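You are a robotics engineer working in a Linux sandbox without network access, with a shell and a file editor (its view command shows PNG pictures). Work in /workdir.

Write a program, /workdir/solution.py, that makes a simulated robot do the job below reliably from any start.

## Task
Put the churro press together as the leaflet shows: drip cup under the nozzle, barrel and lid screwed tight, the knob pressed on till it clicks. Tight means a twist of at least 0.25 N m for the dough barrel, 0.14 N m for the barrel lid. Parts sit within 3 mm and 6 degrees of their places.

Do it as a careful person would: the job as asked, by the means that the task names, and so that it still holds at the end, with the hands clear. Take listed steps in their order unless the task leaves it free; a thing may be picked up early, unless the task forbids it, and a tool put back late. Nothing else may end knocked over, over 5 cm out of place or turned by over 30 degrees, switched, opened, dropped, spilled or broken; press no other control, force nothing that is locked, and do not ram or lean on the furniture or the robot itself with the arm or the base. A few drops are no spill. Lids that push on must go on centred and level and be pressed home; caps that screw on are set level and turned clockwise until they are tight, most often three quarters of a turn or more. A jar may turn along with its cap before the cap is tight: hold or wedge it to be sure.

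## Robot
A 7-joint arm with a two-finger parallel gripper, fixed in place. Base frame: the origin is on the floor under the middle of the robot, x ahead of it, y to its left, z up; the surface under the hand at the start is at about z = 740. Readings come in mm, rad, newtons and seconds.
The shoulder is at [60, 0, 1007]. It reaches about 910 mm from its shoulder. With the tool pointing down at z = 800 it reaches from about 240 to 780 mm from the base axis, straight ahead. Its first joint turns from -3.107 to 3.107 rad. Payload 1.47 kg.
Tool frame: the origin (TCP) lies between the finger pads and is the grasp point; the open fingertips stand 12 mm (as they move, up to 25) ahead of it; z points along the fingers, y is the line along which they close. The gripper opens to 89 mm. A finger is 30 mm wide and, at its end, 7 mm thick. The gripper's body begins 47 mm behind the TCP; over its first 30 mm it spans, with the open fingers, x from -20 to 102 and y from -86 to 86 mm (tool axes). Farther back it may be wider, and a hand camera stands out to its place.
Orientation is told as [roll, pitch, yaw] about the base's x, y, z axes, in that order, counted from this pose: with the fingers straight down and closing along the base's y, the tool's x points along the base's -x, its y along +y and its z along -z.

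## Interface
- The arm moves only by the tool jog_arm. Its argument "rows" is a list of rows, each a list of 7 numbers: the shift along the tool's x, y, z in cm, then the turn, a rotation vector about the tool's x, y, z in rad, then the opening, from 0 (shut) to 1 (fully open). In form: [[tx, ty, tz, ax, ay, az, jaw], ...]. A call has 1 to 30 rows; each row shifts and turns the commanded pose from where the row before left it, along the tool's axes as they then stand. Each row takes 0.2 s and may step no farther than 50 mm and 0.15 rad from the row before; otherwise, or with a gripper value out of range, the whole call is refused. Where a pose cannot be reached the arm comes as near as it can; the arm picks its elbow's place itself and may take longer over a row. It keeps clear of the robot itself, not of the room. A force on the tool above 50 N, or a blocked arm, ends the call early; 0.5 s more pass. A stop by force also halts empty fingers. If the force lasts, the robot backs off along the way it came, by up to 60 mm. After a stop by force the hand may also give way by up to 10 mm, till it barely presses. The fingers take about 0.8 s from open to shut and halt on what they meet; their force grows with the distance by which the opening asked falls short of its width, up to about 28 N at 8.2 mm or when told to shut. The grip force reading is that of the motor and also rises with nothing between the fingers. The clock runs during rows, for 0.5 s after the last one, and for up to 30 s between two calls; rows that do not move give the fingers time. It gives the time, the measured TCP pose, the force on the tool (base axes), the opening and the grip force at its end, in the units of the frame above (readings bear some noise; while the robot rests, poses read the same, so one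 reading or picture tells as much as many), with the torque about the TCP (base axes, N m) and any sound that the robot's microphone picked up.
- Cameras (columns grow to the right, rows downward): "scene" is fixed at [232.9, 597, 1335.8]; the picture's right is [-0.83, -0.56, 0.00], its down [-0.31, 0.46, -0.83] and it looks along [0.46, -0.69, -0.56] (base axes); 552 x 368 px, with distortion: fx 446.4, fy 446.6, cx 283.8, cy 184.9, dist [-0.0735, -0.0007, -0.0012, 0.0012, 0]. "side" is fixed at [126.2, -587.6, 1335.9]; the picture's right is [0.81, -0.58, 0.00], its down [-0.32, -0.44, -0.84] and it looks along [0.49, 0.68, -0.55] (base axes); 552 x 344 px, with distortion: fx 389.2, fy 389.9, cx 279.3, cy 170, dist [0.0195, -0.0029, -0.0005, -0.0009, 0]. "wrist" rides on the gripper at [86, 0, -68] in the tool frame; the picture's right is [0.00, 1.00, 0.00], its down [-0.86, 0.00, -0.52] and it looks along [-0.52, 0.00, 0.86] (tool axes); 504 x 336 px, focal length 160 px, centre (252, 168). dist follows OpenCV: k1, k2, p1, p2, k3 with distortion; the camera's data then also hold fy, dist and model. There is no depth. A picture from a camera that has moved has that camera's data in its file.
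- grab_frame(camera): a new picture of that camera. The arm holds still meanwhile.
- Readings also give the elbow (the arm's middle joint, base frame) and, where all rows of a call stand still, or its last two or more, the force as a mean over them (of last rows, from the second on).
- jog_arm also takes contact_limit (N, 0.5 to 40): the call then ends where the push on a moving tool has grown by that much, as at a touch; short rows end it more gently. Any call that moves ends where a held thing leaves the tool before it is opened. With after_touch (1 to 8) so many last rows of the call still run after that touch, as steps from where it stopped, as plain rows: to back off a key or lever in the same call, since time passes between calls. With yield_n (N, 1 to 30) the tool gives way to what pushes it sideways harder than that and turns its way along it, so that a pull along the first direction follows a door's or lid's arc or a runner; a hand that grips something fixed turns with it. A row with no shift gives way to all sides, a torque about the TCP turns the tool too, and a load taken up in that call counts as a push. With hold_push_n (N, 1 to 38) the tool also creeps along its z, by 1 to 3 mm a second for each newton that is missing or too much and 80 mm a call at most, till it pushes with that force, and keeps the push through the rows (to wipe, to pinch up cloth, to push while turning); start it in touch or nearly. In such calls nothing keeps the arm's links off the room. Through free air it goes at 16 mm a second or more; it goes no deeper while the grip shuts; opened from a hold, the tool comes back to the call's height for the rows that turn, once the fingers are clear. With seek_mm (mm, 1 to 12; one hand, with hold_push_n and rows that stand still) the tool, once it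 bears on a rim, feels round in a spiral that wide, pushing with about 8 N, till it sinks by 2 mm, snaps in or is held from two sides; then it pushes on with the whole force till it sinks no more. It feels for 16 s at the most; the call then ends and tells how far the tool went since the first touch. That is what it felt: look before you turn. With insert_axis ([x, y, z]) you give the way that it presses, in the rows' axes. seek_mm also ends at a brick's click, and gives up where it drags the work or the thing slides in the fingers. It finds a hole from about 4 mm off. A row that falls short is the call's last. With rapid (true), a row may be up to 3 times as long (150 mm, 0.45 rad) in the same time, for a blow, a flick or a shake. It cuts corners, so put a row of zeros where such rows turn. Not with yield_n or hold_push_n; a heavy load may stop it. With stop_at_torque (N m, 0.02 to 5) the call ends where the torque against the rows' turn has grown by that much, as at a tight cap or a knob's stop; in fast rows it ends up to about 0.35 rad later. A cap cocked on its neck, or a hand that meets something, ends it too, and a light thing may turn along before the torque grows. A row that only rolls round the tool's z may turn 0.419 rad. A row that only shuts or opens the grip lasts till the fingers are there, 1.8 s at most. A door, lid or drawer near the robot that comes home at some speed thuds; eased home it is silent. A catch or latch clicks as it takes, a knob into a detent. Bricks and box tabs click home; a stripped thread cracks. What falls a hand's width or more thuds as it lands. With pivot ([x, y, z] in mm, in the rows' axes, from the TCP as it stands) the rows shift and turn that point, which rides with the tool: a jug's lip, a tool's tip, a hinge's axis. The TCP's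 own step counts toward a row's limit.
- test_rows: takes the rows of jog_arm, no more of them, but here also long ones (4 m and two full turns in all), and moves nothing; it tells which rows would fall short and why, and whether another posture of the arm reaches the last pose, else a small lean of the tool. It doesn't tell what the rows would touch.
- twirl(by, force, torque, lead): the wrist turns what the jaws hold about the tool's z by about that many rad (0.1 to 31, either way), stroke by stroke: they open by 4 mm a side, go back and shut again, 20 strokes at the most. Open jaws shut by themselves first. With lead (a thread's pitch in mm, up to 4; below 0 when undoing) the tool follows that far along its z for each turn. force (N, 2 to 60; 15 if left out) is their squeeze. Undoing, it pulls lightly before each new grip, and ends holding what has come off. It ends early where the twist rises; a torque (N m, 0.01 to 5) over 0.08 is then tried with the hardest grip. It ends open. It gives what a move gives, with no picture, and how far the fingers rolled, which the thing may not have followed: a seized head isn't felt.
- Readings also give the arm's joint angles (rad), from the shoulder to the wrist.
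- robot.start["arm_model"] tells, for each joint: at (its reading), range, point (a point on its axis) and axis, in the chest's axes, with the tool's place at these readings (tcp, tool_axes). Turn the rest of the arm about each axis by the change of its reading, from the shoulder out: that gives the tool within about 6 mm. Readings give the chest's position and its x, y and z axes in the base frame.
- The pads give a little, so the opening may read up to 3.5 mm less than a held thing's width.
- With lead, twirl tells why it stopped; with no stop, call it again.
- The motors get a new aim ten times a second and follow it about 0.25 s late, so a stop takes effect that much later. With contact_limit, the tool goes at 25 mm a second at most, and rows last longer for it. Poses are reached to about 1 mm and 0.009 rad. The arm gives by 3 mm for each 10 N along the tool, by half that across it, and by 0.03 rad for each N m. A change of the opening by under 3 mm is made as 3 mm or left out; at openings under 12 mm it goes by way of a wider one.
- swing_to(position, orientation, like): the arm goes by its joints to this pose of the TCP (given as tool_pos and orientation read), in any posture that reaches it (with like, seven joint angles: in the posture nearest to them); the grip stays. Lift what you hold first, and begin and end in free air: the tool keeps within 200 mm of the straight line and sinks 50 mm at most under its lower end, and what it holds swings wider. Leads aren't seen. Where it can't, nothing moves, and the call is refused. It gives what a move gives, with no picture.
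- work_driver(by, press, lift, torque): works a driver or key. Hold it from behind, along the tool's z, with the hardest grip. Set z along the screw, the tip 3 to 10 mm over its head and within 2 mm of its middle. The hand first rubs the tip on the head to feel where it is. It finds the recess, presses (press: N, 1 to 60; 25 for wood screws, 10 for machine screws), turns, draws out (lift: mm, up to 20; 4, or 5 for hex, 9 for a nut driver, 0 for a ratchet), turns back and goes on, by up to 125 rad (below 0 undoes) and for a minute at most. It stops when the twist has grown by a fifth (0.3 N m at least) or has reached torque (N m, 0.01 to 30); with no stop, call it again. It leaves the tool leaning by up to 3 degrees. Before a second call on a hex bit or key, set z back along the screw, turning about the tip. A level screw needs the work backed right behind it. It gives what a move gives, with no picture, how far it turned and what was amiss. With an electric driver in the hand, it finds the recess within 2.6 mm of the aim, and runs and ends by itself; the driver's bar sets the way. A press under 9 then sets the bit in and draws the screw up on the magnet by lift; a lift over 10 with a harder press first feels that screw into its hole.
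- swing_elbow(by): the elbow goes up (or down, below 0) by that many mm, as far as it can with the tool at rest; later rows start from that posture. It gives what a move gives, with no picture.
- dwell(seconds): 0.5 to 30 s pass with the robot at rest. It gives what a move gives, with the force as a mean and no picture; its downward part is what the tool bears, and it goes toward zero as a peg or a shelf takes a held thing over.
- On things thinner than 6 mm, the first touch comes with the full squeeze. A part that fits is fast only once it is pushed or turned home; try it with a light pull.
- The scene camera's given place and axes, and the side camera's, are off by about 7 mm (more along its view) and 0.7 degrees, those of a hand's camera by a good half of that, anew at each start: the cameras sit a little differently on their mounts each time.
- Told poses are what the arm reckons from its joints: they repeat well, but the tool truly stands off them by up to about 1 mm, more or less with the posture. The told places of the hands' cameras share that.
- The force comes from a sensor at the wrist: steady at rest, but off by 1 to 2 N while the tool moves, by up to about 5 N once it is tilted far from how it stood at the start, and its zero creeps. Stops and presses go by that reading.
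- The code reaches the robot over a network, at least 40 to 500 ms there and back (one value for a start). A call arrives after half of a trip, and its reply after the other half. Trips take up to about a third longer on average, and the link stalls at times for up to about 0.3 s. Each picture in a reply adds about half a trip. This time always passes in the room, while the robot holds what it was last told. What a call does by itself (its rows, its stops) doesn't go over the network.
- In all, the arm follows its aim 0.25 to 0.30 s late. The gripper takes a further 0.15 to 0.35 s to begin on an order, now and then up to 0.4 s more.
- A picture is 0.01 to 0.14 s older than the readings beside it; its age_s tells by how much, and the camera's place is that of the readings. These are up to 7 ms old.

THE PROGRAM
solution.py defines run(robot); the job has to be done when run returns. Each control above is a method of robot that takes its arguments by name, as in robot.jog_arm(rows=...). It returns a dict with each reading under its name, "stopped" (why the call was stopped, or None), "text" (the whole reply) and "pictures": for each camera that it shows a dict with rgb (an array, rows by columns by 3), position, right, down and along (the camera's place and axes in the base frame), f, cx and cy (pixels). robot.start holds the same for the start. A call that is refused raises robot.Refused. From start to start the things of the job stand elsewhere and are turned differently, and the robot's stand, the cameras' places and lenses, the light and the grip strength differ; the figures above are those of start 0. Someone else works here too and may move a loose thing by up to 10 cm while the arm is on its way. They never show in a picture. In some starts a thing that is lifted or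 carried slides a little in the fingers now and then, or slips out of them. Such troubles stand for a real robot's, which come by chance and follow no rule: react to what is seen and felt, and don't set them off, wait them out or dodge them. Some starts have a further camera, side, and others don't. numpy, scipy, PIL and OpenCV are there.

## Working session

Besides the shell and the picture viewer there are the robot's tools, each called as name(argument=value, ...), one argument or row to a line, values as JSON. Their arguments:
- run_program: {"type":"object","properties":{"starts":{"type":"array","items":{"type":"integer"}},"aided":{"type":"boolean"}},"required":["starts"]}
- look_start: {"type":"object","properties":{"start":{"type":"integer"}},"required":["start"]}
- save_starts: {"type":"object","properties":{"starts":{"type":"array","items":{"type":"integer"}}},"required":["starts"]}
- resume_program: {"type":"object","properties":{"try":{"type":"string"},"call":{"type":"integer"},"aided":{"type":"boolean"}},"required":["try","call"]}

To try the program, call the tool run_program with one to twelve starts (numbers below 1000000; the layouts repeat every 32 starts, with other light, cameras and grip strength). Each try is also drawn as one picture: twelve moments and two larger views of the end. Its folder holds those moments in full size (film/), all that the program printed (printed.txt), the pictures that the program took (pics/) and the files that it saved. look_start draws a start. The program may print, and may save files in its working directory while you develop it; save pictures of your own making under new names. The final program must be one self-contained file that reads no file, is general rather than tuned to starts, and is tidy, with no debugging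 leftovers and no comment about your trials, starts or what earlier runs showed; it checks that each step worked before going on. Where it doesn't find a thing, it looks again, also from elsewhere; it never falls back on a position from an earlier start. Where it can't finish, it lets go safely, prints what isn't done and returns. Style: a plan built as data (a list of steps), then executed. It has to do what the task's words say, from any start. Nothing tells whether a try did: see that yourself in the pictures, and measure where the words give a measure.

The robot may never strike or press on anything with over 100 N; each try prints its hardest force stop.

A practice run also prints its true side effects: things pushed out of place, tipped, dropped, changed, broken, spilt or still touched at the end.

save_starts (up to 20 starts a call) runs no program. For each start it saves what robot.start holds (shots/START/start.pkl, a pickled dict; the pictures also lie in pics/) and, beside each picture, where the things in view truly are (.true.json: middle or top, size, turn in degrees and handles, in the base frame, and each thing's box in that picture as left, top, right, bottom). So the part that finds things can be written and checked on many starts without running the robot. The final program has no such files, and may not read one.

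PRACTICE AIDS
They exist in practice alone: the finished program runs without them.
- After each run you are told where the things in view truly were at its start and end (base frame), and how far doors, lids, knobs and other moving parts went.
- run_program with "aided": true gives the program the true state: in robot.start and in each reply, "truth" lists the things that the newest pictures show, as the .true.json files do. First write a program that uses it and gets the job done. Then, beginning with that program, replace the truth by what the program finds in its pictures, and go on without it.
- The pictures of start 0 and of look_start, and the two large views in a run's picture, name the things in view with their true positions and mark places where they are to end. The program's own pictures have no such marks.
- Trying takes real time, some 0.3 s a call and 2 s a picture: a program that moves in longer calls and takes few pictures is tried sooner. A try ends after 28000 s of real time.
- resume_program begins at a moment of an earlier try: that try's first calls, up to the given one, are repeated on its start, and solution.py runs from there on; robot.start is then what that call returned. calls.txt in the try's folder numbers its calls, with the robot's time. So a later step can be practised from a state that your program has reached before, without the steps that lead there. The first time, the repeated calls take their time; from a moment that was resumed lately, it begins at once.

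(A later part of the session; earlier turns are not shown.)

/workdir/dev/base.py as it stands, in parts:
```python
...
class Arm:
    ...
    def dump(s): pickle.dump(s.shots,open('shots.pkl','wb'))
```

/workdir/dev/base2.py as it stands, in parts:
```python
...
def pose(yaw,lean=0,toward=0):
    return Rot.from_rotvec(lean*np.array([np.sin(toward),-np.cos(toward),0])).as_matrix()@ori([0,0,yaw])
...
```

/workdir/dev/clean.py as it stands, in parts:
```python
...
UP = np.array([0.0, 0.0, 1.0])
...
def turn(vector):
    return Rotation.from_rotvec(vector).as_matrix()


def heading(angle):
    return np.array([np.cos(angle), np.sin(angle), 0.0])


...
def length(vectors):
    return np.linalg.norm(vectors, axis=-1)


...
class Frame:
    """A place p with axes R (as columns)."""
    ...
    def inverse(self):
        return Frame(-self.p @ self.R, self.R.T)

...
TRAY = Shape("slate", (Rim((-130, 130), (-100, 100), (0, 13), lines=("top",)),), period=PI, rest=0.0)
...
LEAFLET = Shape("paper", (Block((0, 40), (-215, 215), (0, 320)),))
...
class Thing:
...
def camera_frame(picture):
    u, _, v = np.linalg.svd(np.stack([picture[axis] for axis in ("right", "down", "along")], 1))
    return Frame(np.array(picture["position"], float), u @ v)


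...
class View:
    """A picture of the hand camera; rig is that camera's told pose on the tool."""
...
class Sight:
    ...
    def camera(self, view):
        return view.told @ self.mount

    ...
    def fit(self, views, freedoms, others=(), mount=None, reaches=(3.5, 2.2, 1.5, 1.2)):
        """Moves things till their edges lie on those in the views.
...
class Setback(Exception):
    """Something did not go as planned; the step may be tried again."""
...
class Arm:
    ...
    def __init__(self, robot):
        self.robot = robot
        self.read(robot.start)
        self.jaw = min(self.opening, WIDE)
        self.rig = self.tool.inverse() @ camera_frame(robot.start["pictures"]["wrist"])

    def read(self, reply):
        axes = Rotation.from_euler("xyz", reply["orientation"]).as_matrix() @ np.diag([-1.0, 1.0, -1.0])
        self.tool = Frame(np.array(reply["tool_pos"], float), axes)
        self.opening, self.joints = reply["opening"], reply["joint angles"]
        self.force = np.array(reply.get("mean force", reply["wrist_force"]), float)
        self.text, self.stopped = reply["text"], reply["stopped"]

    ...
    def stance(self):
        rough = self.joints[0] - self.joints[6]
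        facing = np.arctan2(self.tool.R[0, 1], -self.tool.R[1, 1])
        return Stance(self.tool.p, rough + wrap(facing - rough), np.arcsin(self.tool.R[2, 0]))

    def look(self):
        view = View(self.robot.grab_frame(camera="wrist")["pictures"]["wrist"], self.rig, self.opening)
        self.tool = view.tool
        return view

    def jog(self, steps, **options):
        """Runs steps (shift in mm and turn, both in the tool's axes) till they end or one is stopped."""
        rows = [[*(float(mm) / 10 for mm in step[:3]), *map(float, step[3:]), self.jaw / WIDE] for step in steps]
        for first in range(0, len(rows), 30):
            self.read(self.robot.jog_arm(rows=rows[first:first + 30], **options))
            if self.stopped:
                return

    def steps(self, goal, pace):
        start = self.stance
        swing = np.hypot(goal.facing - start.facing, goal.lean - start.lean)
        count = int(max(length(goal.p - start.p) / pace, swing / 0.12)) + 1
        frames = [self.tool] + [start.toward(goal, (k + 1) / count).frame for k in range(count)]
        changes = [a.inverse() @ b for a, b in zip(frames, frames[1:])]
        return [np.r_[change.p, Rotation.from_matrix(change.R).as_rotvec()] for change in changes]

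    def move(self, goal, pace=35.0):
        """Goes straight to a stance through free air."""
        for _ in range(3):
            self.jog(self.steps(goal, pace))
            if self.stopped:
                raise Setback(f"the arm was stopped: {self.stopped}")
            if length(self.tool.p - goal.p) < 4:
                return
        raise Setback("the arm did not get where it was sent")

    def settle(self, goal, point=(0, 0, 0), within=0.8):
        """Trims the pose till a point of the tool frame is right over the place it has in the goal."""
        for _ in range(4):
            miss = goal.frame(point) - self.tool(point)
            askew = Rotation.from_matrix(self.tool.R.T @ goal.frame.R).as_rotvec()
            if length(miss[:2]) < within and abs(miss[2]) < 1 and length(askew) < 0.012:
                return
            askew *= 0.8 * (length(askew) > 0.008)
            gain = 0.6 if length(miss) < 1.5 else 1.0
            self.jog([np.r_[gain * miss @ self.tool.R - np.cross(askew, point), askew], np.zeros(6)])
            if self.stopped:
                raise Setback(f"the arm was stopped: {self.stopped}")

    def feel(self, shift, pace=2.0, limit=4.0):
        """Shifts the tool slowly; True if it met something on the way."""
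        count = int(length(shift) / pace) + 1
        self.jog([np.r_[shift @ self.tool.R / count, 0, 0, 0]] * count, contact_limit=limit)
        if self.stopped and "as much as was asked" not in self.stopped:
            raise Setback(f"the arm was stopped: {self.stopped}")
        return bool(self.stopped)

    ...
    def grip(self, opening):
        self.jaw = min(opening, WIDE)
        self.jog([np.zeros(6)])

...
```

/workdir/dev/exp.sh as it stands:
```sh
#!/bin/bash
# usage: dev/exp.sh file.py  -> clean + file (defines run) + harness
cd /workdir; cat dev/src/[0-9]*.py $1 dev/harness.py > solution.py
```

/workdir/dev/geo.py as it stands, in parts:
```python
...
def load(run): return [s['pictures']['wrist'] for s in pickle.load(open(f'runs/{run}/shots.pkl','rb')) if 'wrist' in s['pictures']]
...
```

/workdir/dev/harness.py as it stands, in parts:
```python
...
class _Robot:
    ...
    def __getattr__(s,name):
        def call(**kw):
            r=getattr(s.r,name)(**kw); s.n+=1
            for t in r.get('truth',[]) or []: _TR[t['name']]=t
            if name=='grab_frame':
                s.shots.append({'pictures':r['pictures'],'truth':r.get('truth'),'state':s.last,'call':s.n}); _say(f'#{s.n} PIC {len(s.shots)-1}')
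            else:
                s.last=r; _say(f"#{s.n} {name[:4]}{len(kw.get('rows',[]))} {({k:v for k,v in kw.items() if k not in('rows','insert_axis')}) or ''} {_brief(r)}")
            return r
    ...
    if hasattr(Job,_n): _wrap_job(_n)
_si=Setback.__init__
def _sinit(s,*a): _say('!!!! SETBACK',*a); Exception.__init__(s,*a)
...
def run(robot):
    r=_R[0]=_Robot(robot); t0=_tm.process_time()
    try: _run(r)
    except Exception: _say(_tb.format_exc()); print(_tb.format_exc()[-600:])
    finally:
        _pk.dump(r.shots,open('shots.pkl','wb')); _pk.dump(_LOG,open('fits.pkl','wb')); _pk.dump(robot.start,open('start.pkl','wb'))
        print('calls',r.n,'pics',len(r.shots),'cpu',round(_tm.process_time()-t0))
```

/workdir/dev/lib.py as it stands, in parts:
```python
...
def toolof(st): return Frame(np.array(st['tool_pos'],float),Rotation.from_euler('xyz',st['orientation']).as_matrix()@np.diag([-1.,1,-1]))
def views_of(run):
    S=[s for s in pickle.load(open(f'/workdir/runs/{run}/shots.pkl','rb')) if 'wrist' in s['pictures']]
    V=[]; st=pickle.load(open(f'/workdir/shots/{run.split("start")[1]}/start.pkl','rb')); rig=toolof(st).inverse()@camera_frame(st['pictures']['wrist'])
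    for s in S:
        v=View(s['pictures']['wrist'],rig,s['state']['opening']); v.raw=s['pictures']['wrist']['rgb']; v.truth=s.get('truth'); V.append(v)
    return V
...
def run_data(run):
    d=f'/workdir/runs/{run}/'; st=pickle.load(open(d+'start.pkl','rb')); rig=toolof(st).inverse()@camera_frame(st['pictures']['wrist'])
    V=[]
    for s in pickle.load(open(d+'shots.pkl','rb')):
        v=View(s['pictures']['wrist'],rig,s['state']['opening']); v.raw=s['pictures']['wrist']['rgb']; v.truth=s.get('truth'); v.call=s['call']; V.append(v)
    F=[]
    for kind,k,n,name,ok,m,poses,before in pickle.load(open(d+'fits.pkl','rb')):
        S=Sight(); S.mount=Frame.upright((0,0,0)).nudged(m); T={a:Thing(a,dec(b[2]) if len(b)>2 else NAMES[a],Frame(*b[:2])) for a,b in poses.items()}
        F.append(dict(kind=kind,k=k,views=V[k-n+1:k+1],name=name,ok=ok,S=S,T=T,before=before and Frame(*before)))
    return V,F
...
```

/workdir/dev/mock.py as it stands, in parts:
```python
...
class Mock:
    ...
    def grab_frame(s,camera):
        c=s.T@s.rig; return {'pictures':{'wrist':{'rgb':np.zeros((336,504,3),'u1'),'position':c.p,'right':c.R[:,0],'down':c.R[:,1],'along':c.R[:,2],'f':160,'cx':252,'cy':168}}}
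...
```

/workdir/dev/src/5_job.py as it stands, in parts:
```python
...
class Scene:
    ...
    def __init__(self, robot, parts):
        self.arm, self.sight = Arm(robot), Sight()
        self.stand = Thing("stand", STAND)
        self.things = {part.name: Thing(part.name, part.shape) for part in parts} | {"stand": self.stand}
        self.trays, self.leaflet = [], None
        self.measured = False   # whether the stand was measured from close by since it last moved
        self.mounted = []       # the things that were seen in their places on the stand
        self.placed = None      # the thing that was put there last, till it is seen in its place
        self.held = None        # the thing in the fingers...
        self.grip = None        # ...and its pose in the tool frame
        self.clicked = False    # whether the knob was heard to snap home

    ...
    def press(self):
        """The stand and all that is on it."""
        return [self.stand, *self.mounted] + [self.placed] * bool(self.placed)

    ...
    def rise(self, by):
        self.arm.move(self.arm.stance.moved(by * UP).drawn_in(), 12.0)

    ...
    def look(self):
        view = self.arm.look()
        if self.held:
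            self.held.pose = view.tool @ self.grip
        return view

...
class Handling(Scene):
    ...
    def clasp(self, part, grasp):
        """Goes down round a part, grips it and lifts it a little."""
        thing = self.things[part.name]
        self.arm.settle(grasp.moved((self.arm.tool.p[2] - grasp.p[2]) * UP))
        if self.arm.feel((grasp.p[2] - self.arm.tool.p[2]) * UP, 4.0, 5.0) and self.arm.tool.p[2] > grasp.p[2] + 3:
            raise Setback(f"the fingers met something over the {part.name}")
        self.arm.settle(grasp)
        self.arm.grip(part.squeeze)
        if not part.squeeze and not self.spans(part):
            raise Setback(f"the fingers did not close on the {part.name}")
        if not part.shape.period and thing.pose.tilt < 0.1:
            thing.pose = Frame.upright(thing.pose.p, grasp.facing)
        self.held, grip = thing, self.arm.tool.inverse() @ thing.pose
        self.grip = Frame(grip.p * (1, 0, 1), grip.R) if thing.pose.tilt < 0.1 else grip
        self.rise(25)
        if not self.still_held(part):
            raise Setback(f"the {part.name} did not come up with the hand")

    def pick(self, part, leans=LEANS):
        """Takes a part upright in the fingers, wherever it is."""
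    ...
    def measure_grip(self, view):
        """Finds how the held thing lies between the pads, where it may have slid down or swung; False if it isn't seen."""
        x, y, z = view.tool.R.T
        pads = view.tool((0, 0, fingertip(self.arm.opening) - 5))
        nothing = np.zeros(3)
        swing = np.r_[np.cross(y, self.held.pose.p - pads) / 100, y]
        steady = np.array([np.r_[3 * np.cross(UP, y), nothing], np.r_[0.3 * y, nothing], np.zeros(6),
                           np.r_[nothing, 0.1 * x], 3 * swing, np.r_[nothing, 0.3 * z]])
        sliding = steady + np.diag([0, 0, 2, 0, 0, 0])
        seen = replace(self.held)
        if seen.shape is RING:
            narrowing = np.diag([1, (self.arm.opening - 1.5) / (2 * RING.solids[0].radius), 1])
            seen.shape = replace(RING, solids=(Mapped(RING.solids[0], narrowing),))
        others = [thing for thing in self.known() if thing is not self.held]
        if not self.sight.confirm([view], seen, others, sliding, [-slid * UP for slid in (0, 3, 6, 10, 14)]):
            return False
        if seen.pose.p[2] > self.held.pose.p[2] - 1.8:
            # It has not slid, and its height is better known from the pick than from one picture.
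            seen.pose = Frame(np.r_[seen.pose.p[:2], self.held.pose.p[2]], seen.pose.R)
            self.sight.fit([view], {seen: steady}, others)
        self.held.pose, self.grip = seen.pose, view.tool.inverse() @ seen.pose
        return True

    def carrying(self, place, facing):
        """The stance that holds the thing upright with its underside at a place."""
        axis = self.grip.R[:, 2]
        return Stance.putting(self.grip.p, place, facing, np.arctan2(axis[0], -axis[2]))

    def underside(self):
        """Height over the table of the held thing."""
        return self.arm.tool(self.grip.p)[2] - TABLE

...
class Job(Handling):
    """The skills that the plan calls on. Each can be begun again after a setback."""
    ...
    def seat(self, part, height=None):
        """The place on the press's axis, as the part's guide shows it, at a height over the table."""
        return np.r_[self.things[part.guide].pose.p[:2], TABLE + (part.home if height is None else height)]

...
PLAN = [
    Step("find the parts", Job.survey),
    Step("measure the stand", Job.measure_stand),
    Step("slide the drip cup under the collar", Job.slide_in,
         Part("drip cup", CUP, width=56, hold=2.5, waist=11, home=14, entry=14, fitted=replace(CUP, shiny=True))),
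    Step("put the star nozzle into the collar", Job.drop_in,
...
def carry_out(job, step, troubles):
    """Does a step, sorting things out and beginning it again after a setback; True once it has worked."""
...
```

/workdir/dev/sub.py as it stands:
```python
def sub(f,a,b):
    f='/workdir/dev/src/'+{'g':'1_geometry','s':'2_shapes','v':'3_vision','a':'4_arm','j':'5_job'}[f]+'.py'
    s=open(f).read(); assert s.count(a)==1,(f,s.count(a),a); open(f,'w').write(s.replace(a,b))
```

```bash
cd /workdir && python - <<'E'
s=open('dev/harness.py').read()
s=s.replace("            r=getattr(s.r,name)(**kw); s.n+=1\n","            if _J: _ST[s.n]=_snap(_J[0])\n            r=getattr(s.r,name)(**kw); s.n+=1\n")
s=s.replace("_si=Setback.__init__","""_J=[]; _ST={}
_ji=Job.__init__
def _jinit(s,*a): _ji(s,*a); _J[:]=[s]
Job.__init__=_jinit
def _snap(j):
    f=lambda p:None if p is None else (p.p,p.R)
    return dict(mount=f(j.sight.mount),things={n:f(t.pose) for n,t in j.things.items()},trays=[f(t.pose) for t in j.trays],leaflet=j.leaflet and f(j.leaflet.pose),
        measured=j.measured,mounted=[t.name for t in j.mounted],placed=j.placed and j.placed.name,held=j.held and j.held.name,grip=f(j.grip),clicked=j.clicked,jaw=j.arm.jaw,rig=f(j.arm.rig))
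PARTS={s.part.name.split()[-1]:s.part for s in PLAN if s.part}
def restore(robot,run,call,st=None):
    st=st or _pk.load(open(f'/workdir/runs/{run}/states.pkl','rb'))[call]; F=lambda e:None if e is None else Frame(*e)
    robot.start=dict(robot.start); robot.start['pictures']=robot.grab_frame(camera='wrist')['pictures']
    if 'tool_pos' not in robot.start: robot.start.update({k:v for k,v in robot.dwell(seconds=.5).items() if k!='pictures'})
    j=Job(robot,PARTS.values()); j.sight.mount=F(st['mount']); j.arm.rig=F(st['rig']); j.arm.jaw=st['jaw']
    for n,e in st['things'].items(): j.things[n].pose=F(e)
    j.trays=[Thing('tray',TRAY,F(e)) for e in st['trays']]; j.leaflet=st['leaflet'] and Thing('leaflet',LEAFLET,F(st['leaflet']))
    j.measured=st['measured']; j.clicked=st['clicked']; j.grip=F(st['grip']); j.mounted=[j.things[n] for n in st['mounted']]
    j.placed=j.things.get(st['placed']); j.held=j.things.get(st['held'])
    for p in PARTS.values():
        if j.things[p.name] in j.press(): j.things[p.name].shape=p.fitted or p.shape
    return j
def go_on(job,first,last=99):
    for step in PLAN[first:last]:
        if not carry_out(job,step,(Setback,job.arm.robot.Refused)): print('gave up',step.what); return False
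    return True
def truth(n):
    t=next(v for k,v in _TR.items() if k.endswith(n)); return t['centre'],t['tilt']
_si=Setback.__init__""")
s=s.replace("_pk.dump(_LOG,open('fits.pkl','wb'));","_pk.dump(_LOG,open('fits.pkl','wb')); _pk.dump(_ST,open('states.pkl','wb'));")
open('dev/harness.py','w').write(s)
E
cat > dev/t.py <<'E'
exec(open('/workdir/dev/lib.py').read())
V,F=run_data('030_start0')
f=[x for x in F if x['views'] and x['views'][-1].call==114][0]; T=f['T']; v=f['views'][-1]
e=lambda p:(p.p,p.R)
st=pickle.load(open('runs/030_start0/start.pkl','rb')); rig=toolof(st).inverse()@camera_frame(st['pictures']['wrist'])
S=dict(mount=e(f['S'].mount),things={n:e(t.pose) for n,t in T.items()},trays=[],leaflet=None,measured=True,mounted=['drip cup','star nozzle','sealing ring'],placed=None,held='dough barrel',grip=e(v.tool.inverse()@f['before']),clicked=False,jaw=0,rig=e(rig))
pickle.dump({117:S},open('runs/030_start0/states.pkl','wb')); print(list(T))
E
python dev/t.py
cat > dev/e1.py <<'E'

def run(robot):
    j=restore(robot,'030_start0',117); P=PARTS['barrel']; a=j.arm; b=j.held
    for dx,dy in [(0,0),(-1,0),(0,1),(0,-1),(-2,0),(0,2),(0,-2),(-1.5,1.5),(-1.5,-1.5),(1.5,-1.5),(1,0),(2,0),(1.5,1.5),(3,0),(-3,0),(0,3)]:
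        ok=j.measure_grip(j.look())
        a.settle(j.carrying(j.seat(P,96)+(dx,dy,0),a.stance.facing),j.grip.p,.4)
        j.measure_grip(j.look()); off=b.pose.p-j.seat(P,0); t0=truth('barrel'); tl=b.pose.tilt
        hit=a.feel((87-j.underside())*UP,1.2); u=j.underside(); F=a.force
        ok=j.measure_grip(j.look())
        print((dx,dy),'est',off[:2],f'{np.degrees(tl):.1f}',t0,'->',hit,f'{u:.1f}',F,ok,b.pose.p-j.seat(P,0),f'{np.degrees(b.pose.tilt):.1f}',truth('barrel'),truth('stand')[0][:2])
        a.feel(9*UP,3,8)
E
dev/exp.sh dev/e1.py
```

```text
['drip cup', 'star nozzle', 'sealing ring', 'plunger', 'barrel lid', 'cross handle', 'top knob', 'stand', 'dough barrel']
```

resume_program(
  try="030_start0",
  call=117,
  aided=true,
)

```text
start 0: the program ran to its end; ended at 288 s after 135 calls; force stops 0; side effects: churro barrel is still touched; picture: runs/033_start0/film.png
truly, at the start (base frame, mm): press stand middle [635.0, -30.0, 787.0], turned -90.0 degrees; drip cup middle [570.0, -225.0, 753.0], turned -90.0 degrees; star nozzle middle [585.0, 255.0, 753.0], turned -90.0 degrees; sealing ring middle [585.0, 168.0, 755.0], turned -90.0 degrees; plunger middle [705.0, 165.0, 827.0], turned -90.0 degrees; cross handle middle [660.0, -270.0, 753.0], turned -90.0 degrees; dough barrel middle [705.0, 250.0, 799.0], turned -90.0 degrees; barrel lid middle [570.0, -312.0, 753.0], turned -90.0 degrees; top knob middle [727.0, -270.0, 756.0], turned -90.0 degrees; grey spares tray middle [645.0, -270.0, 746.0], turned -90.0 degrees
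truly, at the end (base frame, mm): press stand middle [636.0, -30.0, 787.0], turned -90.0 degrees; drip cup middle [653.0, -30.0, 763.0], turned -105.0 degrees; star nozzle middle [652.0, -31.0, 809.0], turned -156.0 degrees; sealing ring middle [653.0, -30.0, 821.0], turned 175.0 degrees; plunger middle [705.0, 165.0, 827.0], turned -90.0 degrees; cross handle middle [660.0, -270.0, 753.0], turned -90.0 degrees; dough barrel middle [652.0, -26.0, 897.0], turned -127.0 degrees; barrel lid middle [570.0, -312.0, 753.0], turned -90.0 degrees; top knob middle [727.0, -270.0, 756.0], turned -90.0 degrees; churro press leaflet middle [915.0, -4.0, 873.0], turned -90.0 degrees; grey parts tray middle [645.0, 210.0, 746.0], turned -90.0 degrees; grey spares tray middle [645.0, -270.0, 746.0], turned -90.0 degrees
(0, 0) est [ 0.3 -0.1] 0.3 ([654.0, -30.0, 891.0], 0) -> True 89.5 [-4.1 -0.3  0.7] True [ 0.   0.2 89.5] 0.2 ([653.0, -30.0, 885.0], 0) [635.0, -30.0]
(-1, 0) est [-0.2  0.5] 0.2 ([653.0, -30.0, 891.0], 0) -> True 90.0 [ 0.1 -0.4 -2. ] True [ 0.2  0.  89.6] 0.5 ([653.0, -30.0, 885.0], 0) [635.0, -30.0]
(0, 1) est [0.5 1.3] 0.1 ([654.0, -29.0, 892.0], 0) -> True 90.6 [-2.7 -0.8 -0.7] True [-0.7  0.1 90.4] 0.6 ([653.0, -30.0, 885.0], 0) [636.0, -30.0]
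(0, -1) est [-0.1 -0.2] 0.2 ([653.0, -31.0, 890.0], 0) -> True 90.6 [-0.6  0.7 -1.5] True [ 1.6 -0.  90.3] 0.6 ([653.0, -30.0, 885.0], 0) [636.0, -30.0]
(-2, 0) est [-1.7  0.5] 0.4 ([651.0, -30.0, 891.0], 0) -> True 90.7 [ 4.6 -0.4 -2.5] True [ 1.6 -0.  90.5] 0.6 ([653.0, -30.0, 885.0], 0) [636.0, -30.0]
(0, 2) est [0.8 2.1] 0.2 ([653.0, -28.0, 890.0], 0) -> True 91.3 [-0.4 -2.4 -0.8] True [ 2.4 -0.2 91.3] 0.5 ([653.0, -30.0, 885.0], 0) [636.0, -30.0]
(0, -2) est [ 0.5 -1.4] 0.2 ([653.0, -32.0, 890.0], 1) -> True 91.9 [ 1.2  2.3 -1.8] True [ 2.  -0.1 91.7] 0.3 ([653.0, -30.0, 885.0], 0) [636.0, -30.0]
(-1.5, 1.5) est [2.2 1.9] 2.1 ([652.0, -28.0, 889.0], 3) -> True 93.3 [-0.1 -0.7 -1. ] True [ 0.1  0.8 93.2] 1.6 ([652.0, -29.0, 886.0], 2) [636.0, -30.0]
(-1.5, -1.5) est [-1.4 -1.3] 0.2 ([652.0, -32.0, 889.0], 0) -> True 93.5 [ 3.1  0.6 -2.1] True [ 1.1 -0.4 90.5] 0.2 ([653.0, -30.0, 885.0], 0) [636.0, -30.0]
(1.5, -1.5) est [ 2.2 -0.6] 0.2 ([655.0, -30.0, 891.0], 1) -> True 91.7 [-0.4  0.2 -1.6] True [ 1.5 -0.5 91.7] 0.3 ([654.0, -30.0, 886.0], 1) [636.0, -30.0]
(1, 0) est [2.  0.2] 0.2 ([655.0, -30.0, 890.0], 0) -> True 90.9 [-3.  -0.2  0.2] True [ 1.4 -0.6 90.8] 0.3 ([653.0, -30.0, 885.0], 0) [636.0, -30.0]
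(2, 0) est [3.1 0.5] 0.2 ([656.0, -30.0, 890.0], 0) -> True 93.6 [-0.8  0.  -0.1] True [ 3.4  0.4 93.7] 0.3 ([655.0, -30.0, 888.0], 0) [636.0, -30.0]
(1.5, 1.5) est [2.7 2.1] 0.3 ([655.0, -28.0, 890.0], 0) -> True 93.3 [-0.3 -1.1 -1.2] True [ 0.3  0.9 93.1] 1.3 ([654.0, -30.0, 887.0], 1) [636.0, -30.0]
(3, 0) est [2.4 0.5] 1.2 ([656.0, -30.0, 889.0], 1) -> True 94.2 [-0.7  0.   0. ] True [ 1.5  0.4 94.3] 1.5 ([656.0, -30.0, 887.0], 1) [636.0, -30.0]
(-3, 0) est [-3.   0.4] 0.5 ([650.0, -30.0, 889.0], 0) -> True 92.1 [ 7.5  0.1 -2.4] True [ 1.1 -0.1 92. ] 0.3 ([653.0, -30.0, 885.0], 0) [636.0, -30.0]
(0, 3) est [-0.3  3.4] 0.3 ([652.0, -26.0, 889.0], 1) -> True 94.5 [ 0.3 -1.5 -0.5] True [-0.1  1.8 94.6] 0.5 ([652.0, -28.0, 888.0], 1) [636.0, -30.0]
calls 135 pics 49 cpu 11
```

```bash
cd /workdir && cat > dev/t.py <<'E'
exec(open('/workdir/dev/lib.py').read())
for run in ('033_start0','030_start14'):
    st=pickle.load(open(f'runs/{run.replace("033","030")}/start.pkl','rb')); rig=toolof(st).inverse()@camera_frame(st['pictures']['wrist'])
    D=[]
    for s in pickle.load(open(f'runs/{run}/shots.pkl','rb'))[1:]:
        v=View(s['pictures']['wrist'],rig,50); t=toolof(s['state']); d=t.inverse()@v.tool
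        D.append(np.r_[d.p,1000*Rotation.from_matrix(d.R).as_rotvec()])
    D=np.array(D); print(run,'mean',D.mean(0),'sd',D.std(0)); print(D[3:15])
    print({k:v for k,v in s['pictures']['wrist'].items() if k!='rgb'})
E
python dev/t.py; sed -n 1,40p runs/033_start0/log.txt | cut -c1-150 | sed -n 12,34p
```

```text
033_start0 mean [ 0.71 -0.25  0.13  2.38 -0.47 -0.75] sd [0.16 0.14 0.18 0.45 0.65 0.59]
[[ 0.55 -0.37  0.03  2.16 -1.6  -0.99]
 [ 0.91 -0.09  0.15  2.02 -0.4   0.05]
 [ 0.68 -0.25  0.32  2.29 -0.76 -1.39]
 [ 0.91 -0.12  0.26  2.14 -0.33  0.34]
 [ 0.8  -0.33  0.16  2.13 -0.3   0.5 ]
 [ 0.5  -0.43  0.13  2.47  0.11 -0.58]
 [ 0.86 -0.43  0.44  2.07  0.55 -1.53]
 [ 0.52 -0.08  0.18  2.   -0.17  0.19]
 [ 0.49 -0.28  0.25  2.36 -0.52 -0.12]
 [ 0.64 -0.15  0.4   2.24 -1.93 -1.3 ]
 [ 0.89 -0.24  0.04  1.97 -0.55 -1.39]
 [ 0.67 -0.35  0.18  2.34 -1.82 -1.35]]
{'position': array([ 738. ,  -30.9, 1006.3]), 'right': array([-0.05, -1.  ,  0.01]), 'down': array([-0.85,  0.05,  0.52]), 'along': array([-0.52,  0.02, -0.85]), 'f': 160.0, 'cx': 252.0, 'cy': 168.0, 'age_s': 0.021}
030_start14 mean [-0.44 -0.13  0.11 -0.58  1.03 -0.34] sd [0.31 0.32 0.35 0.93 0.9  0.75]
[[-0.12 -0.57 -0.11  0.32  2.06  0.84]
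 [-0.05 -0.26  0.06 -1.92 -0.48  0.64]
 [-0.66 -0.23  0.23 -1.11  0.77 -0.12]
 [-1.41 -0.34  0.73  0.17 -0.47 -0.48]
 [-0.73 -0.19 -0.1  -0.79  1.58 -0.09]
 [-0.22  0.5   0.09  0.93  0.3   0.48]
 [-0.18  0.48  0.27 -0.83  0.09  0.79]
 [ 0.12 -0.22 -0.11 -0.7  -0.64  0.55]
 [-0.17 -0.46  0.03 -2.02  1.19 -0.43]
 [-0.19 -0.53  0.03 -2.28  1.17 -0.44]
 [-0.2  -0.47  0.23 -1.31  1.18  0.81]
 [-0.42 -0.13  0.11 -1.85  0.46 -0.39]]
{'position': array([ 731.3,  -94.6, 1116. ]), 'right': array([-0.15, -0.99,  0.  ]), 'down': array([-0.85,  0.12,  0.52]), 'along': array([-0.51,  0.07, -0.86]), 'f': 160.0, 'cx': 252.0, 'cy': 168.0, 'age_s': 0.08}
     confirm dough barrel ok 0.63/0.68 0.62/0.68 0.51/0.63 0.52/0.62 0.41/0.61 [654.1 -29.6 830.5] y-2.7 tilt0.2 d[1.7 0.1 1. ] err[1.1 0.2 0.5] true[
#10 jog_4 {'contact_limit': 8} t175.1 [654.7, -29.9, 940.1] [0.0, -0.005, 3.091] F[-0.1, -0.1, -1.3] o48.5 g27.4  
#11 PIC 4
     confirm dough barrel ok 0.66/0.70 0.66/0.70 0.44/0.66 0.53/0.62 0.50/0.60 [654.7 -29.4 839.8] y-2.8 tilt0.3 d[-0.   0.   0.9] err[0.9 0.5 0.8] tr
#12 jog_2  t176.4 [652.2, -29.9, 937.0] [0.0, -0.007, 3.091] F[-0.1, 0.2, -1.2] o48.5 g28.1  
#13 jog_2  t177.5 [653.2, -29.4, 937.2] [0.0, -0.007, 3.093] F[0.3, 0.1, -1.3] o48.5 g28.2  
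#14 PIC 5
     confirm dough barrel ok 0.66/0.69 0.66/0.70 0.52/0.64 0.52/0.61 0.48/0.60 [653.4 -29.2 836.8] y-2.7 tilt0.3 d[0.3 0.1 0.9] err[0.7 0.7 0.8] true[
#15 jog_8 {'contact_limit': 4.0} t179.8 [653.4, -30.2, 931.1] [0.0, -0.007, 3.091] F[0.1, -0.4, -2.0] o48.5 g27.4 stopped in row 7: the force on the t
#16 PIC 6
     confirm dough barrel ok 0.61/0.68 0.60/0.68 0.53/0.63 0.53/0.61 0.41/0.60 [654.2 -29.8 830.6] y-2.7 tilt0.4 d[1.3 0.1 0.9] err[0.9 0.1 0.6] true[
#17 jog_4 {'contact_limit': 8} t181.6 [653.2, -29.4, 940.1] [0.0, -0.007, 3.093] F[0.2, 0.3, -1.4] o48.5 g27.6  
#18 PIC 7
     confirm dough barrel ok 0.66/0.70 0.66/0.70 0.44/0.65 0.54/0.62 0.48/0.60 [653.3 -29.1 839.6] y-2.7 tilt0.4 d[-0.2 -0.   0.8] err[0.7 0.7 0.6] tr
#19 jog_2  t182.9 [653.4, -29.7, 937.0] [0.0, -0.007, 3.091] F[-0.1, 0.3, -1.0] o48.5 g27.2  
#20 jog_2  t183.9 [654.2, -29.0, 937.8] [0.0, -0.007, 3.093] F[-0.2, 0.1, -1.1] o48.5 g27.5  
#21 PIC 8
     confirm dough barrel ok 0.67/0.70 0.67/0.70 0.52/0.64 0.54/0.61 0.47/0.60 [654.1 -28.5 837.5] y-2.7 tilt0.5 d[ 0.3 -0.   1. ] err[0.6 0.4 0.5] tr
#22 jog_8 {'contact_limit': 4.0} t186.1 [653.6, -30.3, 931.7] [0.0, -0.009, 3.091] F[-2.7, -0.8, -0.7] o48.5 g27.3 stopped in row 6: the force on the 
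#23 PIC 9
     confirm dough barrel ok 0.61/0.68 0.62/0.67 0.54/0.63 0.56/0.62 0.46/0.60 [652.5 -29.7 830.4] y-2.8 tilt0.6 d[-0.2 -0.  -0. ] err[0.1 0.2 0.4] tr
#24 jog_4 {'contact_limit': 8} t187.8 [654.4, -28.9, 940.6] [0.0, -0.007, 3.091] F[0.0, 0.3, -1.4] o48.5 g27.7  
#25 PIC 10
```

```bash
cd /workdir && python - <<'E'
exec(open('dev/sub.py').read())
sub('a','''        self.rig = self.tool.inverse() @ camera_frame(robot.start["pictures"]["wrist"])
''','''        self.rigs = [self.tool.inverse() @ camera_frame(robot.start["pictures"]["wrist"])]
''')
sub('a','''        view = View(self.robot.grab_frame(camera="wrist")["pictures"]["wrist"], self.rig, self.opening)
''','''        """A view of the hand camera. Each one adds to what is known of that camera's told pose on the tool."""
        picture = self.robot.grab_frame(camera="wrist")["pictures"]["wrist"]
        self.rigs.append(self.tool.inverse() @ camera_frame(picture))
        rig = Frame(np.mean([rig.p for rig in self.rigs], 0), Rotation.from_matrix([rig.R for rig in self.rigs]).mean().as_matrix())
        view = View(picture, rig, self.opening)
''')
sub('a','''            self.jog(self.steps(goal, pace))
''','''            self.jog(self.steps(goal, pace) + [np.zeros(6)])
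''')
sub('a','''length(askew) < 0.012:''','''length(askew) < 0.016:''')
sub('a','''(length(askew) > 0.008)''','''(length(askew) > 0.013)''')
sub('j','''        if seen.pose.p[2] > self.held.pose.p[2] - 1.8:
            # It has not slid, and its height is better known from the pick than from one picture.
            seen.pose = Frame(np.r_[seen.pose.p[:2], self.held.pose.p[2]], seen.pose.R)
            self.sight.fit([view], {seen: steady}, others)
''','''        # One picture tells a change of height better than the height itself, which is known from the pick.
        higher = seen.pose.p[2] - self.held.pose.p[2]
        if self.misread is None:
            self.misread = higher if higher > -1.8 else 0.0
        slid = self.misread - higher if self.misread - higher > 1.1 else 0.0
        seen.pose = Frame(seen.pose.p - (higher + slid) * UP, seen.pose.R)
        self.sight.fit([view], {seen: steady}, others)
''')
sub('j','''        self.clicked = False ''','''        self.misread = None     # by how much the pictures show it too high
        self.clicked = False ''')
sub('j','''        self.rise(25)
        if not self.still_held''','''        self.misread = None
        self.rise(25)
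        if not self.still_held''')
s=open('dev/harness.py').read()
s=s.replace("rig=f(j.arm.rig))","rig=(np.mean([r.p for r in j.arm.rigs],0),Rotation.from_matrix([r.R for r in j.arm.rigs]).mean().as_matrix()),misread=j.misread)")
s=s.replace("j.arm.rig=F(st['rig']);","j.arm.rigs=[F(st['rig'])]*30; j.misread=st.get('misread');")
s=s.replace("'state':s.last,","'state':s.last,'rig':_J and _snap(_J[0])['rig'],")
open('dev/harness.py','w').write(s)
s=open('dev/lib.py').read()
s=s.replace("        v=View(s['pictures']['wrist'],rig,s['state']['opening']); v.raw=s['pictures']['wrist']['rgb']; v.truth=s.get('truth'); v.call","        v=View(s['pictures']['wrist'],Frame(*s['rig']) if s.get('rig') else rig,s['state']['opening']); v.raw=s['pictures']['wrist']['rgb']; v.truth=s.get('truth'); v.call")
s=s.replace("st=pickle.load(open(d+'start.pkl','rb')); rig=toolof(st).inverse()@camera_frame(st['pictures']['wrist'])\n    V=[]","st=pickle.load(open(d+'start.pkl','rb')); rig='wrist' in st.get('pictures',{}) and toolof(st).inverse()@camera_frame(st['pictures']['wrist'])\n    V=[]")
open('dev/lib.py','w').write(s)
import pickle,numpy as np
exec(open('dev/lib.py').read())
S=pickle.load(open('runs/030_start0/states.pkl','rb')); r=Frame(*S[117]['rig']); r=Frame(np.array([.71,-.25,.13]),turn(np.array([2.38,-.47,-.75])/1000))@r; S[117]['rig']=(r.p,r.R); pickle.dump(S,open('runs/030_start0/states.pkl','wb'))
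E
cat > dev/e1.py <<'E'

def run(robot):
    j=restore(robot,'030_start0',117); P=PARTS['barrel']; a=j.arm; b=j.held
    for k in range(22):
        d=(1.5+.9*(k*.37%1))*heading(k*2.4)
        ok=j.measure_grip(j.look())
        a.settle(j.carrying(j.seat(P,97)+d,a.stance.facing),j.grip.p,.5)
        j.measure_grip(j.look()); off=b.pose.p-j.seat(P,0); t0=truth('barrel')
        hit=a.feel((87-j.underside())*UP,1.2); F=a.force
        ok=j.measure_grip(j.look())
        s=f"{off[:2]} {t0[1]} -> {F} {b.pose.p-j.seat(P,0)} {np.degrees(b.pose.tilt):.1f} {truth('barrel')}"
        if truth('barrel')[0][2]>885 or truth('barrel')[1]:
            a.press(7,6); ok=j.measure_grip(j.look()); s+=f" PRESS {a.force} {b.pose.p-j.seat(P,0)} {np.degrees(b.pose.tilt):.1f} {truth('barrel')}"
        print(s.replace('.0,',','))
        a.feel((98-j.underside())*UP,3,12)
        if a.tool.p[2]>955: break
E
dev/exp.sh dev/e1.py
```

```text
(no output)
```

resume_program(
  try="030_start0",
  call=117,
  aided=true,
)

```text
start 0: the program crashed; ended at 326 s after 175 calls; force stops 0; side effects: churro barrel is still touched; picture: runs/034_start0/film.png
truly, at the start (base frame, mm): press stand middle [635.0, -30.0, 787.0], turned -90.0 degrees; drip cup middle [570.0, -225.0, 753.0], turned -90.0 degrees; star nozzle middle [585.0, 255.0, 753.0], turned -90.0 degrees; sealing ring middle [585.0, 168.0, 755.0], turned -90.0 degrees; plunger middle [705.0, 165.0, 827.0], turned -90.0 degrees; cross handle middle [660.0, -270.0, 753.0], turned -90.0 degrees; dough barrel middle [705.0, 250.0, 799.0], turned -90.0 degrees; barrel lid middle [570.0, -312.0, 753.0], turned -90.0 degrees; top knob middle [727.0, -270.0, 756.0], turned -90.0 degrees; grey spares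 tray middle [645.0, -270.0, 746.0], turned -90.0 degrees
truly, at the end (base frame, mm): press stand middle [636.0, -30.0, 787.0], turned -90.0 degrees; drip cup middle [653.0, -30.0, 763.0], turned -105.0 degrees; star nozzle middle [652.0, -31.0, 809.0], turned -157.0 degrees; sealing ring middle [652.0, -30.0, 821.0], turned 176.0 degrees; plunger middle [705.0, 165.0, 827.0], turned -90.0 degrees; cross handle middle [660.0, -270.0, 753.0], turned -90.0 degrees; dough barrel middle [654.0, -30.0, 893.0], turned -127.0 degrees; barrel lid middle [570.0, -312.0, 753.0], turned -90.0 degrees; top knob middle [727.0, -270.0, 756.0], turned -90.0 degrees; churro press leaflet middle [915.0, -4.0, 873.0], turned -90.0 degrees; grey parts tray middle [645.0, 210.0, 746.0], turned -90.0 degrees; grey spares tray middle [645.0, -270.0, 746.0], turned -90.0 degrees
[1.6 0.3] 0 -> [-3.5 -0.6 -0.5] [-1.3  0.  89.7] 0.4 ([653, -30, 885.0], 0)
[-2.2  1.5] 0 -> [ 2.2 -1.5 -2.1] [ 0.7  0.  90.2] 0.3 ([653, -30, 885.0], 0)
[ 0.4 -1.7] 0 -> [ 1.2  2.5 -1.2] [ 0.5  0.  89.8] 0.5 ([653, -30, 885.0], 0)
[1.3 1.1] 1 -> [-0.9 -2.4 -1.7] [ 0.8 -0.2 90.3] 0.3 ([653, -30, 885.0], 0)
[-1.3 -0.2] 0 -> [ 4.8 -0.6 -2.9] [ 1.1 -0.3 90.8] 0.4 ([653, -30, 885.0], 0)
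[ 1.4 -0.7] 0 -> [-3.5  1.1 -1.3] [ 0.2 -0.1 89.7] 0.2 ([653, -30, 885.0], 0)
[-0.1  2. ] 0 -> [ 2.1 -1.2 -1.8] [ 0.3 -0.6 89.9] 0.4 ([653, -30, 885.0], 0)
[-1.3 -2. ] 0 -> [ 1.2  2.4 -1.9] [ 1.8 -0.2 90.8] 0.4 ([653, -30, 885.0], 0)
[2.6 1. ] 0 -> [-0.1  0.4 -0.9] [ 3.3  0.3 93.3] 0.3 ([655, -30, 887.0], 0) PRESS [-2.4  0.4  4.7] [ 3.4  0.1 93.5] 0.3 ([655, -30, 888.0], 0)
[-2.3  1.4] 0 -> [ 5.6 -1.4 -2.5] [ 1.   0.1 90.1] 0.6 ([653, -30, 885.0], 0)
[ 0.8 -2.1] 1 -> [ 0.8  2.3 -1.6] [-0.7  0.3 89.6] 0.5 ([653, -30, 885.0], 0)
[0.2 1.9] 0 -> [-0.6 -2.5 -1.4] [ 0.7 -0.1 90.4] 0.2 ([653, -30, 885.0], 0)
[-1.3 -0.4] 0 -> [ 4.8 -0.2 -2.9] [-0.  -0.2 89.4] 0.3 ([653, -30, 885.0], 0)
[ 1.9 -1.4] 0 -> [ 0.  -0.2 -1. ] [ 0.3 -0.6 90.8] 0.9 ([654, -31, 886.0], 1) PRESS [-7.1  1.   4.7] [-0.1 -0.  89.5] 0.2 ([653, -30, 885.0], 0)
[-1.9  1.4] 0 -> [ 2.3 -1.4 -1.7] [ 0.6 -0.1 90.1] 0.4 ([653, -30, 885.0], 0)
[-0.1 -2.1] 0 -> [ 3.6  1.2 -2. ] [ 0.6  0.1 89.7] 0.5 ([653, -30, 885.0], 0)
[2.1 1.4] 1 -> [-2.8 -0.5 -0.7] [ 0.8  0.1 90. ] 0.5 ([653, -30, 885.0], 0)
[-1.9  0.2] 0 -> [ 4.7 -0.2 -2.3] [ 0.6 -0.2 90.3] 0.4 ([653, -30, 885.0], 0)
[ 1.3 -1.7] 0 -> [-0.6  2.1 -4. ] [ 0.4 -0.1 89.6] 0.5 ([653, -30, 885.0], 0)
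[0.1 1.8] 0 -> [ 2.3 -1.9 -2.1] [ 0.4  0.  89.7] 0.3 ([653, -30, 885.0], 0)
[-1.8 -1.9] 0 -> [ 3.7  1.  -2.5] [ 1.2 -0.3 90.2] 0.5 ([653, -30, 885.0], 0)
[1.6 0.3] 0 -> [-2.9 -0.4 -1.2] [ 1.  -0.1 90.8] 0.3 ([653, -30, 885.0], 0)
Traceback (most recent call last):
  File "solution.py", line 1735, in run
    _pk.dump(r.shots,open('shots.pkl','wb')); _pk.dump(_LOG,open('fits.pkl','wb')); _pk.dump(_ST,open('states.pkl','wb')); _pk.dump(robot.start,open('start.pkl','wb'))
    ~~~~~~~~^^^^^^^^^^^^^^^^^^^^^^^^^^^^^^^^
_pickle.PicklingError: Can't pickle <class '<run_path>.Job'>: import of module '<run_path>' failed
```

```bash
cd /workdir && sed -i "s/'rig':_J and _snap(_J\[0\])\['rig'\]/'rig':_snap(_J[0])['rig'] if _J else None/" dev/harness.py; cut -c1-210 runs/030_start17/log.txt | sed -n '/== present top knob/,/did not click/p' | grep -v PIC | sed -n '/== insert/,$p' | sed 's/the force on the tool changed by as much as was asked; the comm.*/TOUCH/'; grep -n "snap\|click'" runs/030_start17/log.txt | cut -c1-200
```

```text
== insert top knob
#273 jog_8 {'contact_limit': 4.0} t595.2 [683.9, 32.7, 1017.4] [0.003, -0.028, -3.088] F[-0.6, -0.2, 0.5] o25.6 g27.4 stopped in row 8: TOUCH
     confirm top knob ok 0.88/0.40 0.82/0.41 0.37/0.58 0.26/0.56 0.42/0.49 [684.   32.1 989. ] y3.2 tilt0.2 d[1.2 0.  1.3] err[ 1.  -0.9  1.1] true[683.0, 33.0, 1000.0] y-92 tilt2
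#275 jog_5 {'hold_push_n': 8, 'seek_mm': 3} t598.5 [683.4, 32.9, 1011.4] [0.002, -0.023, -3.087] F[-1.36, -0.05, 5.08] o25.6 g27.9 stopped in row 5: it sank and bears again, or is held from two sides; the comma
#276 jog_1 {'contact_limit': 4.0} t599.5 [683.4, 32.9, 1011.4] [0.002, -0.023, -3.087] F[-0.3, -0.1, 2.2] o25.6 g27.7  
== let_go 
#277 jog_1  t600.9 [683.4, 32.8, 1010.4] [0.002, -0.023, -3.087] F[-0.22, -0.06, 0.92] o42.0 g0.1  
#278 jog_3  t602.2 [683.3, 33.2, 1038.1] [0.002, -0.023, -3.087] F[-0.3, 0.0, 0.2] o42.0 g0.0  
#279 jog_1  t604.3 [683.4, 33.5, 1038.5] [0.002, -0.023, -3.087] F[-0.19, -0.05, 0.17] o0.0 g22.7  
#280 jog_1  t605.4 [682.1, 31.8, 1038.1] [-0.002, -0.002, -3.089] F[0.0, -0.1, 0.1] o0.0 g22.3  
#281 jog_11 {'contact_limit': 4.0} t608.4 [683.2, 31.8, 1030.5] [-0.002, -0.002, -3.089] F[-0.5, 0.1, 0.6] o0.0 g23.3 stopped in row 11: TOUCH
#282 jog_4  t610.0 [683.5, 32.0, 1030.5] [-0.002, 0.004, -3.089] F[-1.04, -0.2, 7.8] o0.0 g21.4  
#283 jog_4  t611.6 [683.5, 32.2, 1030.5] [-0.001, 0.011, -3.089] F[-1.84, -0.49, 14.73] o0.0 g21.6  
#284 jog_4  t613.2 [683.4, 32.1, 1030.5] [-0.002, 0.018, -3.089] F[-2.35, -0.31, 22.15] o0.0 g22.0  
#285 jog_4  t614.7 [683.5, 32.2, 1030.5] [-0.002, 0.021, -3.089] F[-4.6, -0.44, 29.54] o0.0 g21.8  
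#286 jog_4  t616.3 [683.5, 32.2, 1030.4] [-0.002, 0.024, -3.089] F[-6.24, -0.49, 35.34] o0.0 g21.9  
#287 jog_4  t617.9 [683.4, 32.2, 1030.4] [0.0, 0.028, -3.089] F[-7.87, -0.71, 40.07] o0.0 g22.0  
#288 jog_4  t619.5 [683.4, 32.2, 1030.4] [0.0, 0.03, -3.089] F[-8.64, -0.8, 42.49] o0.0 g22.2  
#289 jog_4  t621.0 [683.4, 32.2, 1030.4] [0.0, 0.031, -3.089] F[-9.55, -0.94, 44.92] o0.0 g21.9  
#290 jog_4  t622.7 [683.4, 32.2, 1030.4] [0.0, 0.031, -3.089] F[-9.49, -0.97, 44.92] o0.0 g21.2  
#291 jog_4  t624.2 [683.4, 32.2, 1030.4] [0.0, 0.031, -3.089] F[-9.93, -0.99, 46.14] o0.0 g21.9  
#292 jog_5  t626.2 [683.1, 31.9, 1030.6] [-0.002, -0.002, -3.089] F[-0.1, 0.3, 0.4] o0.0 g22.1  
#293 jog_3  t627.5 [681.9, 32.3, 1044.8] [-0.002, -0.002, -3.087] F[-0.3, 0.2, 0.3] o0.0 g22.9  
!!!! SETBACK the top knob did not click
420:#275 jog_5 {'hold_push_n': 8, 'seek_mm': 3} t598.5 [683.4, 32.9, 1011.4] [0.002, -0.023, -3.087] F[-1.36, -0.05, 5.08] o25.6 g27.9 stopped in row 5: it sank and bears again, or is held from two si
```

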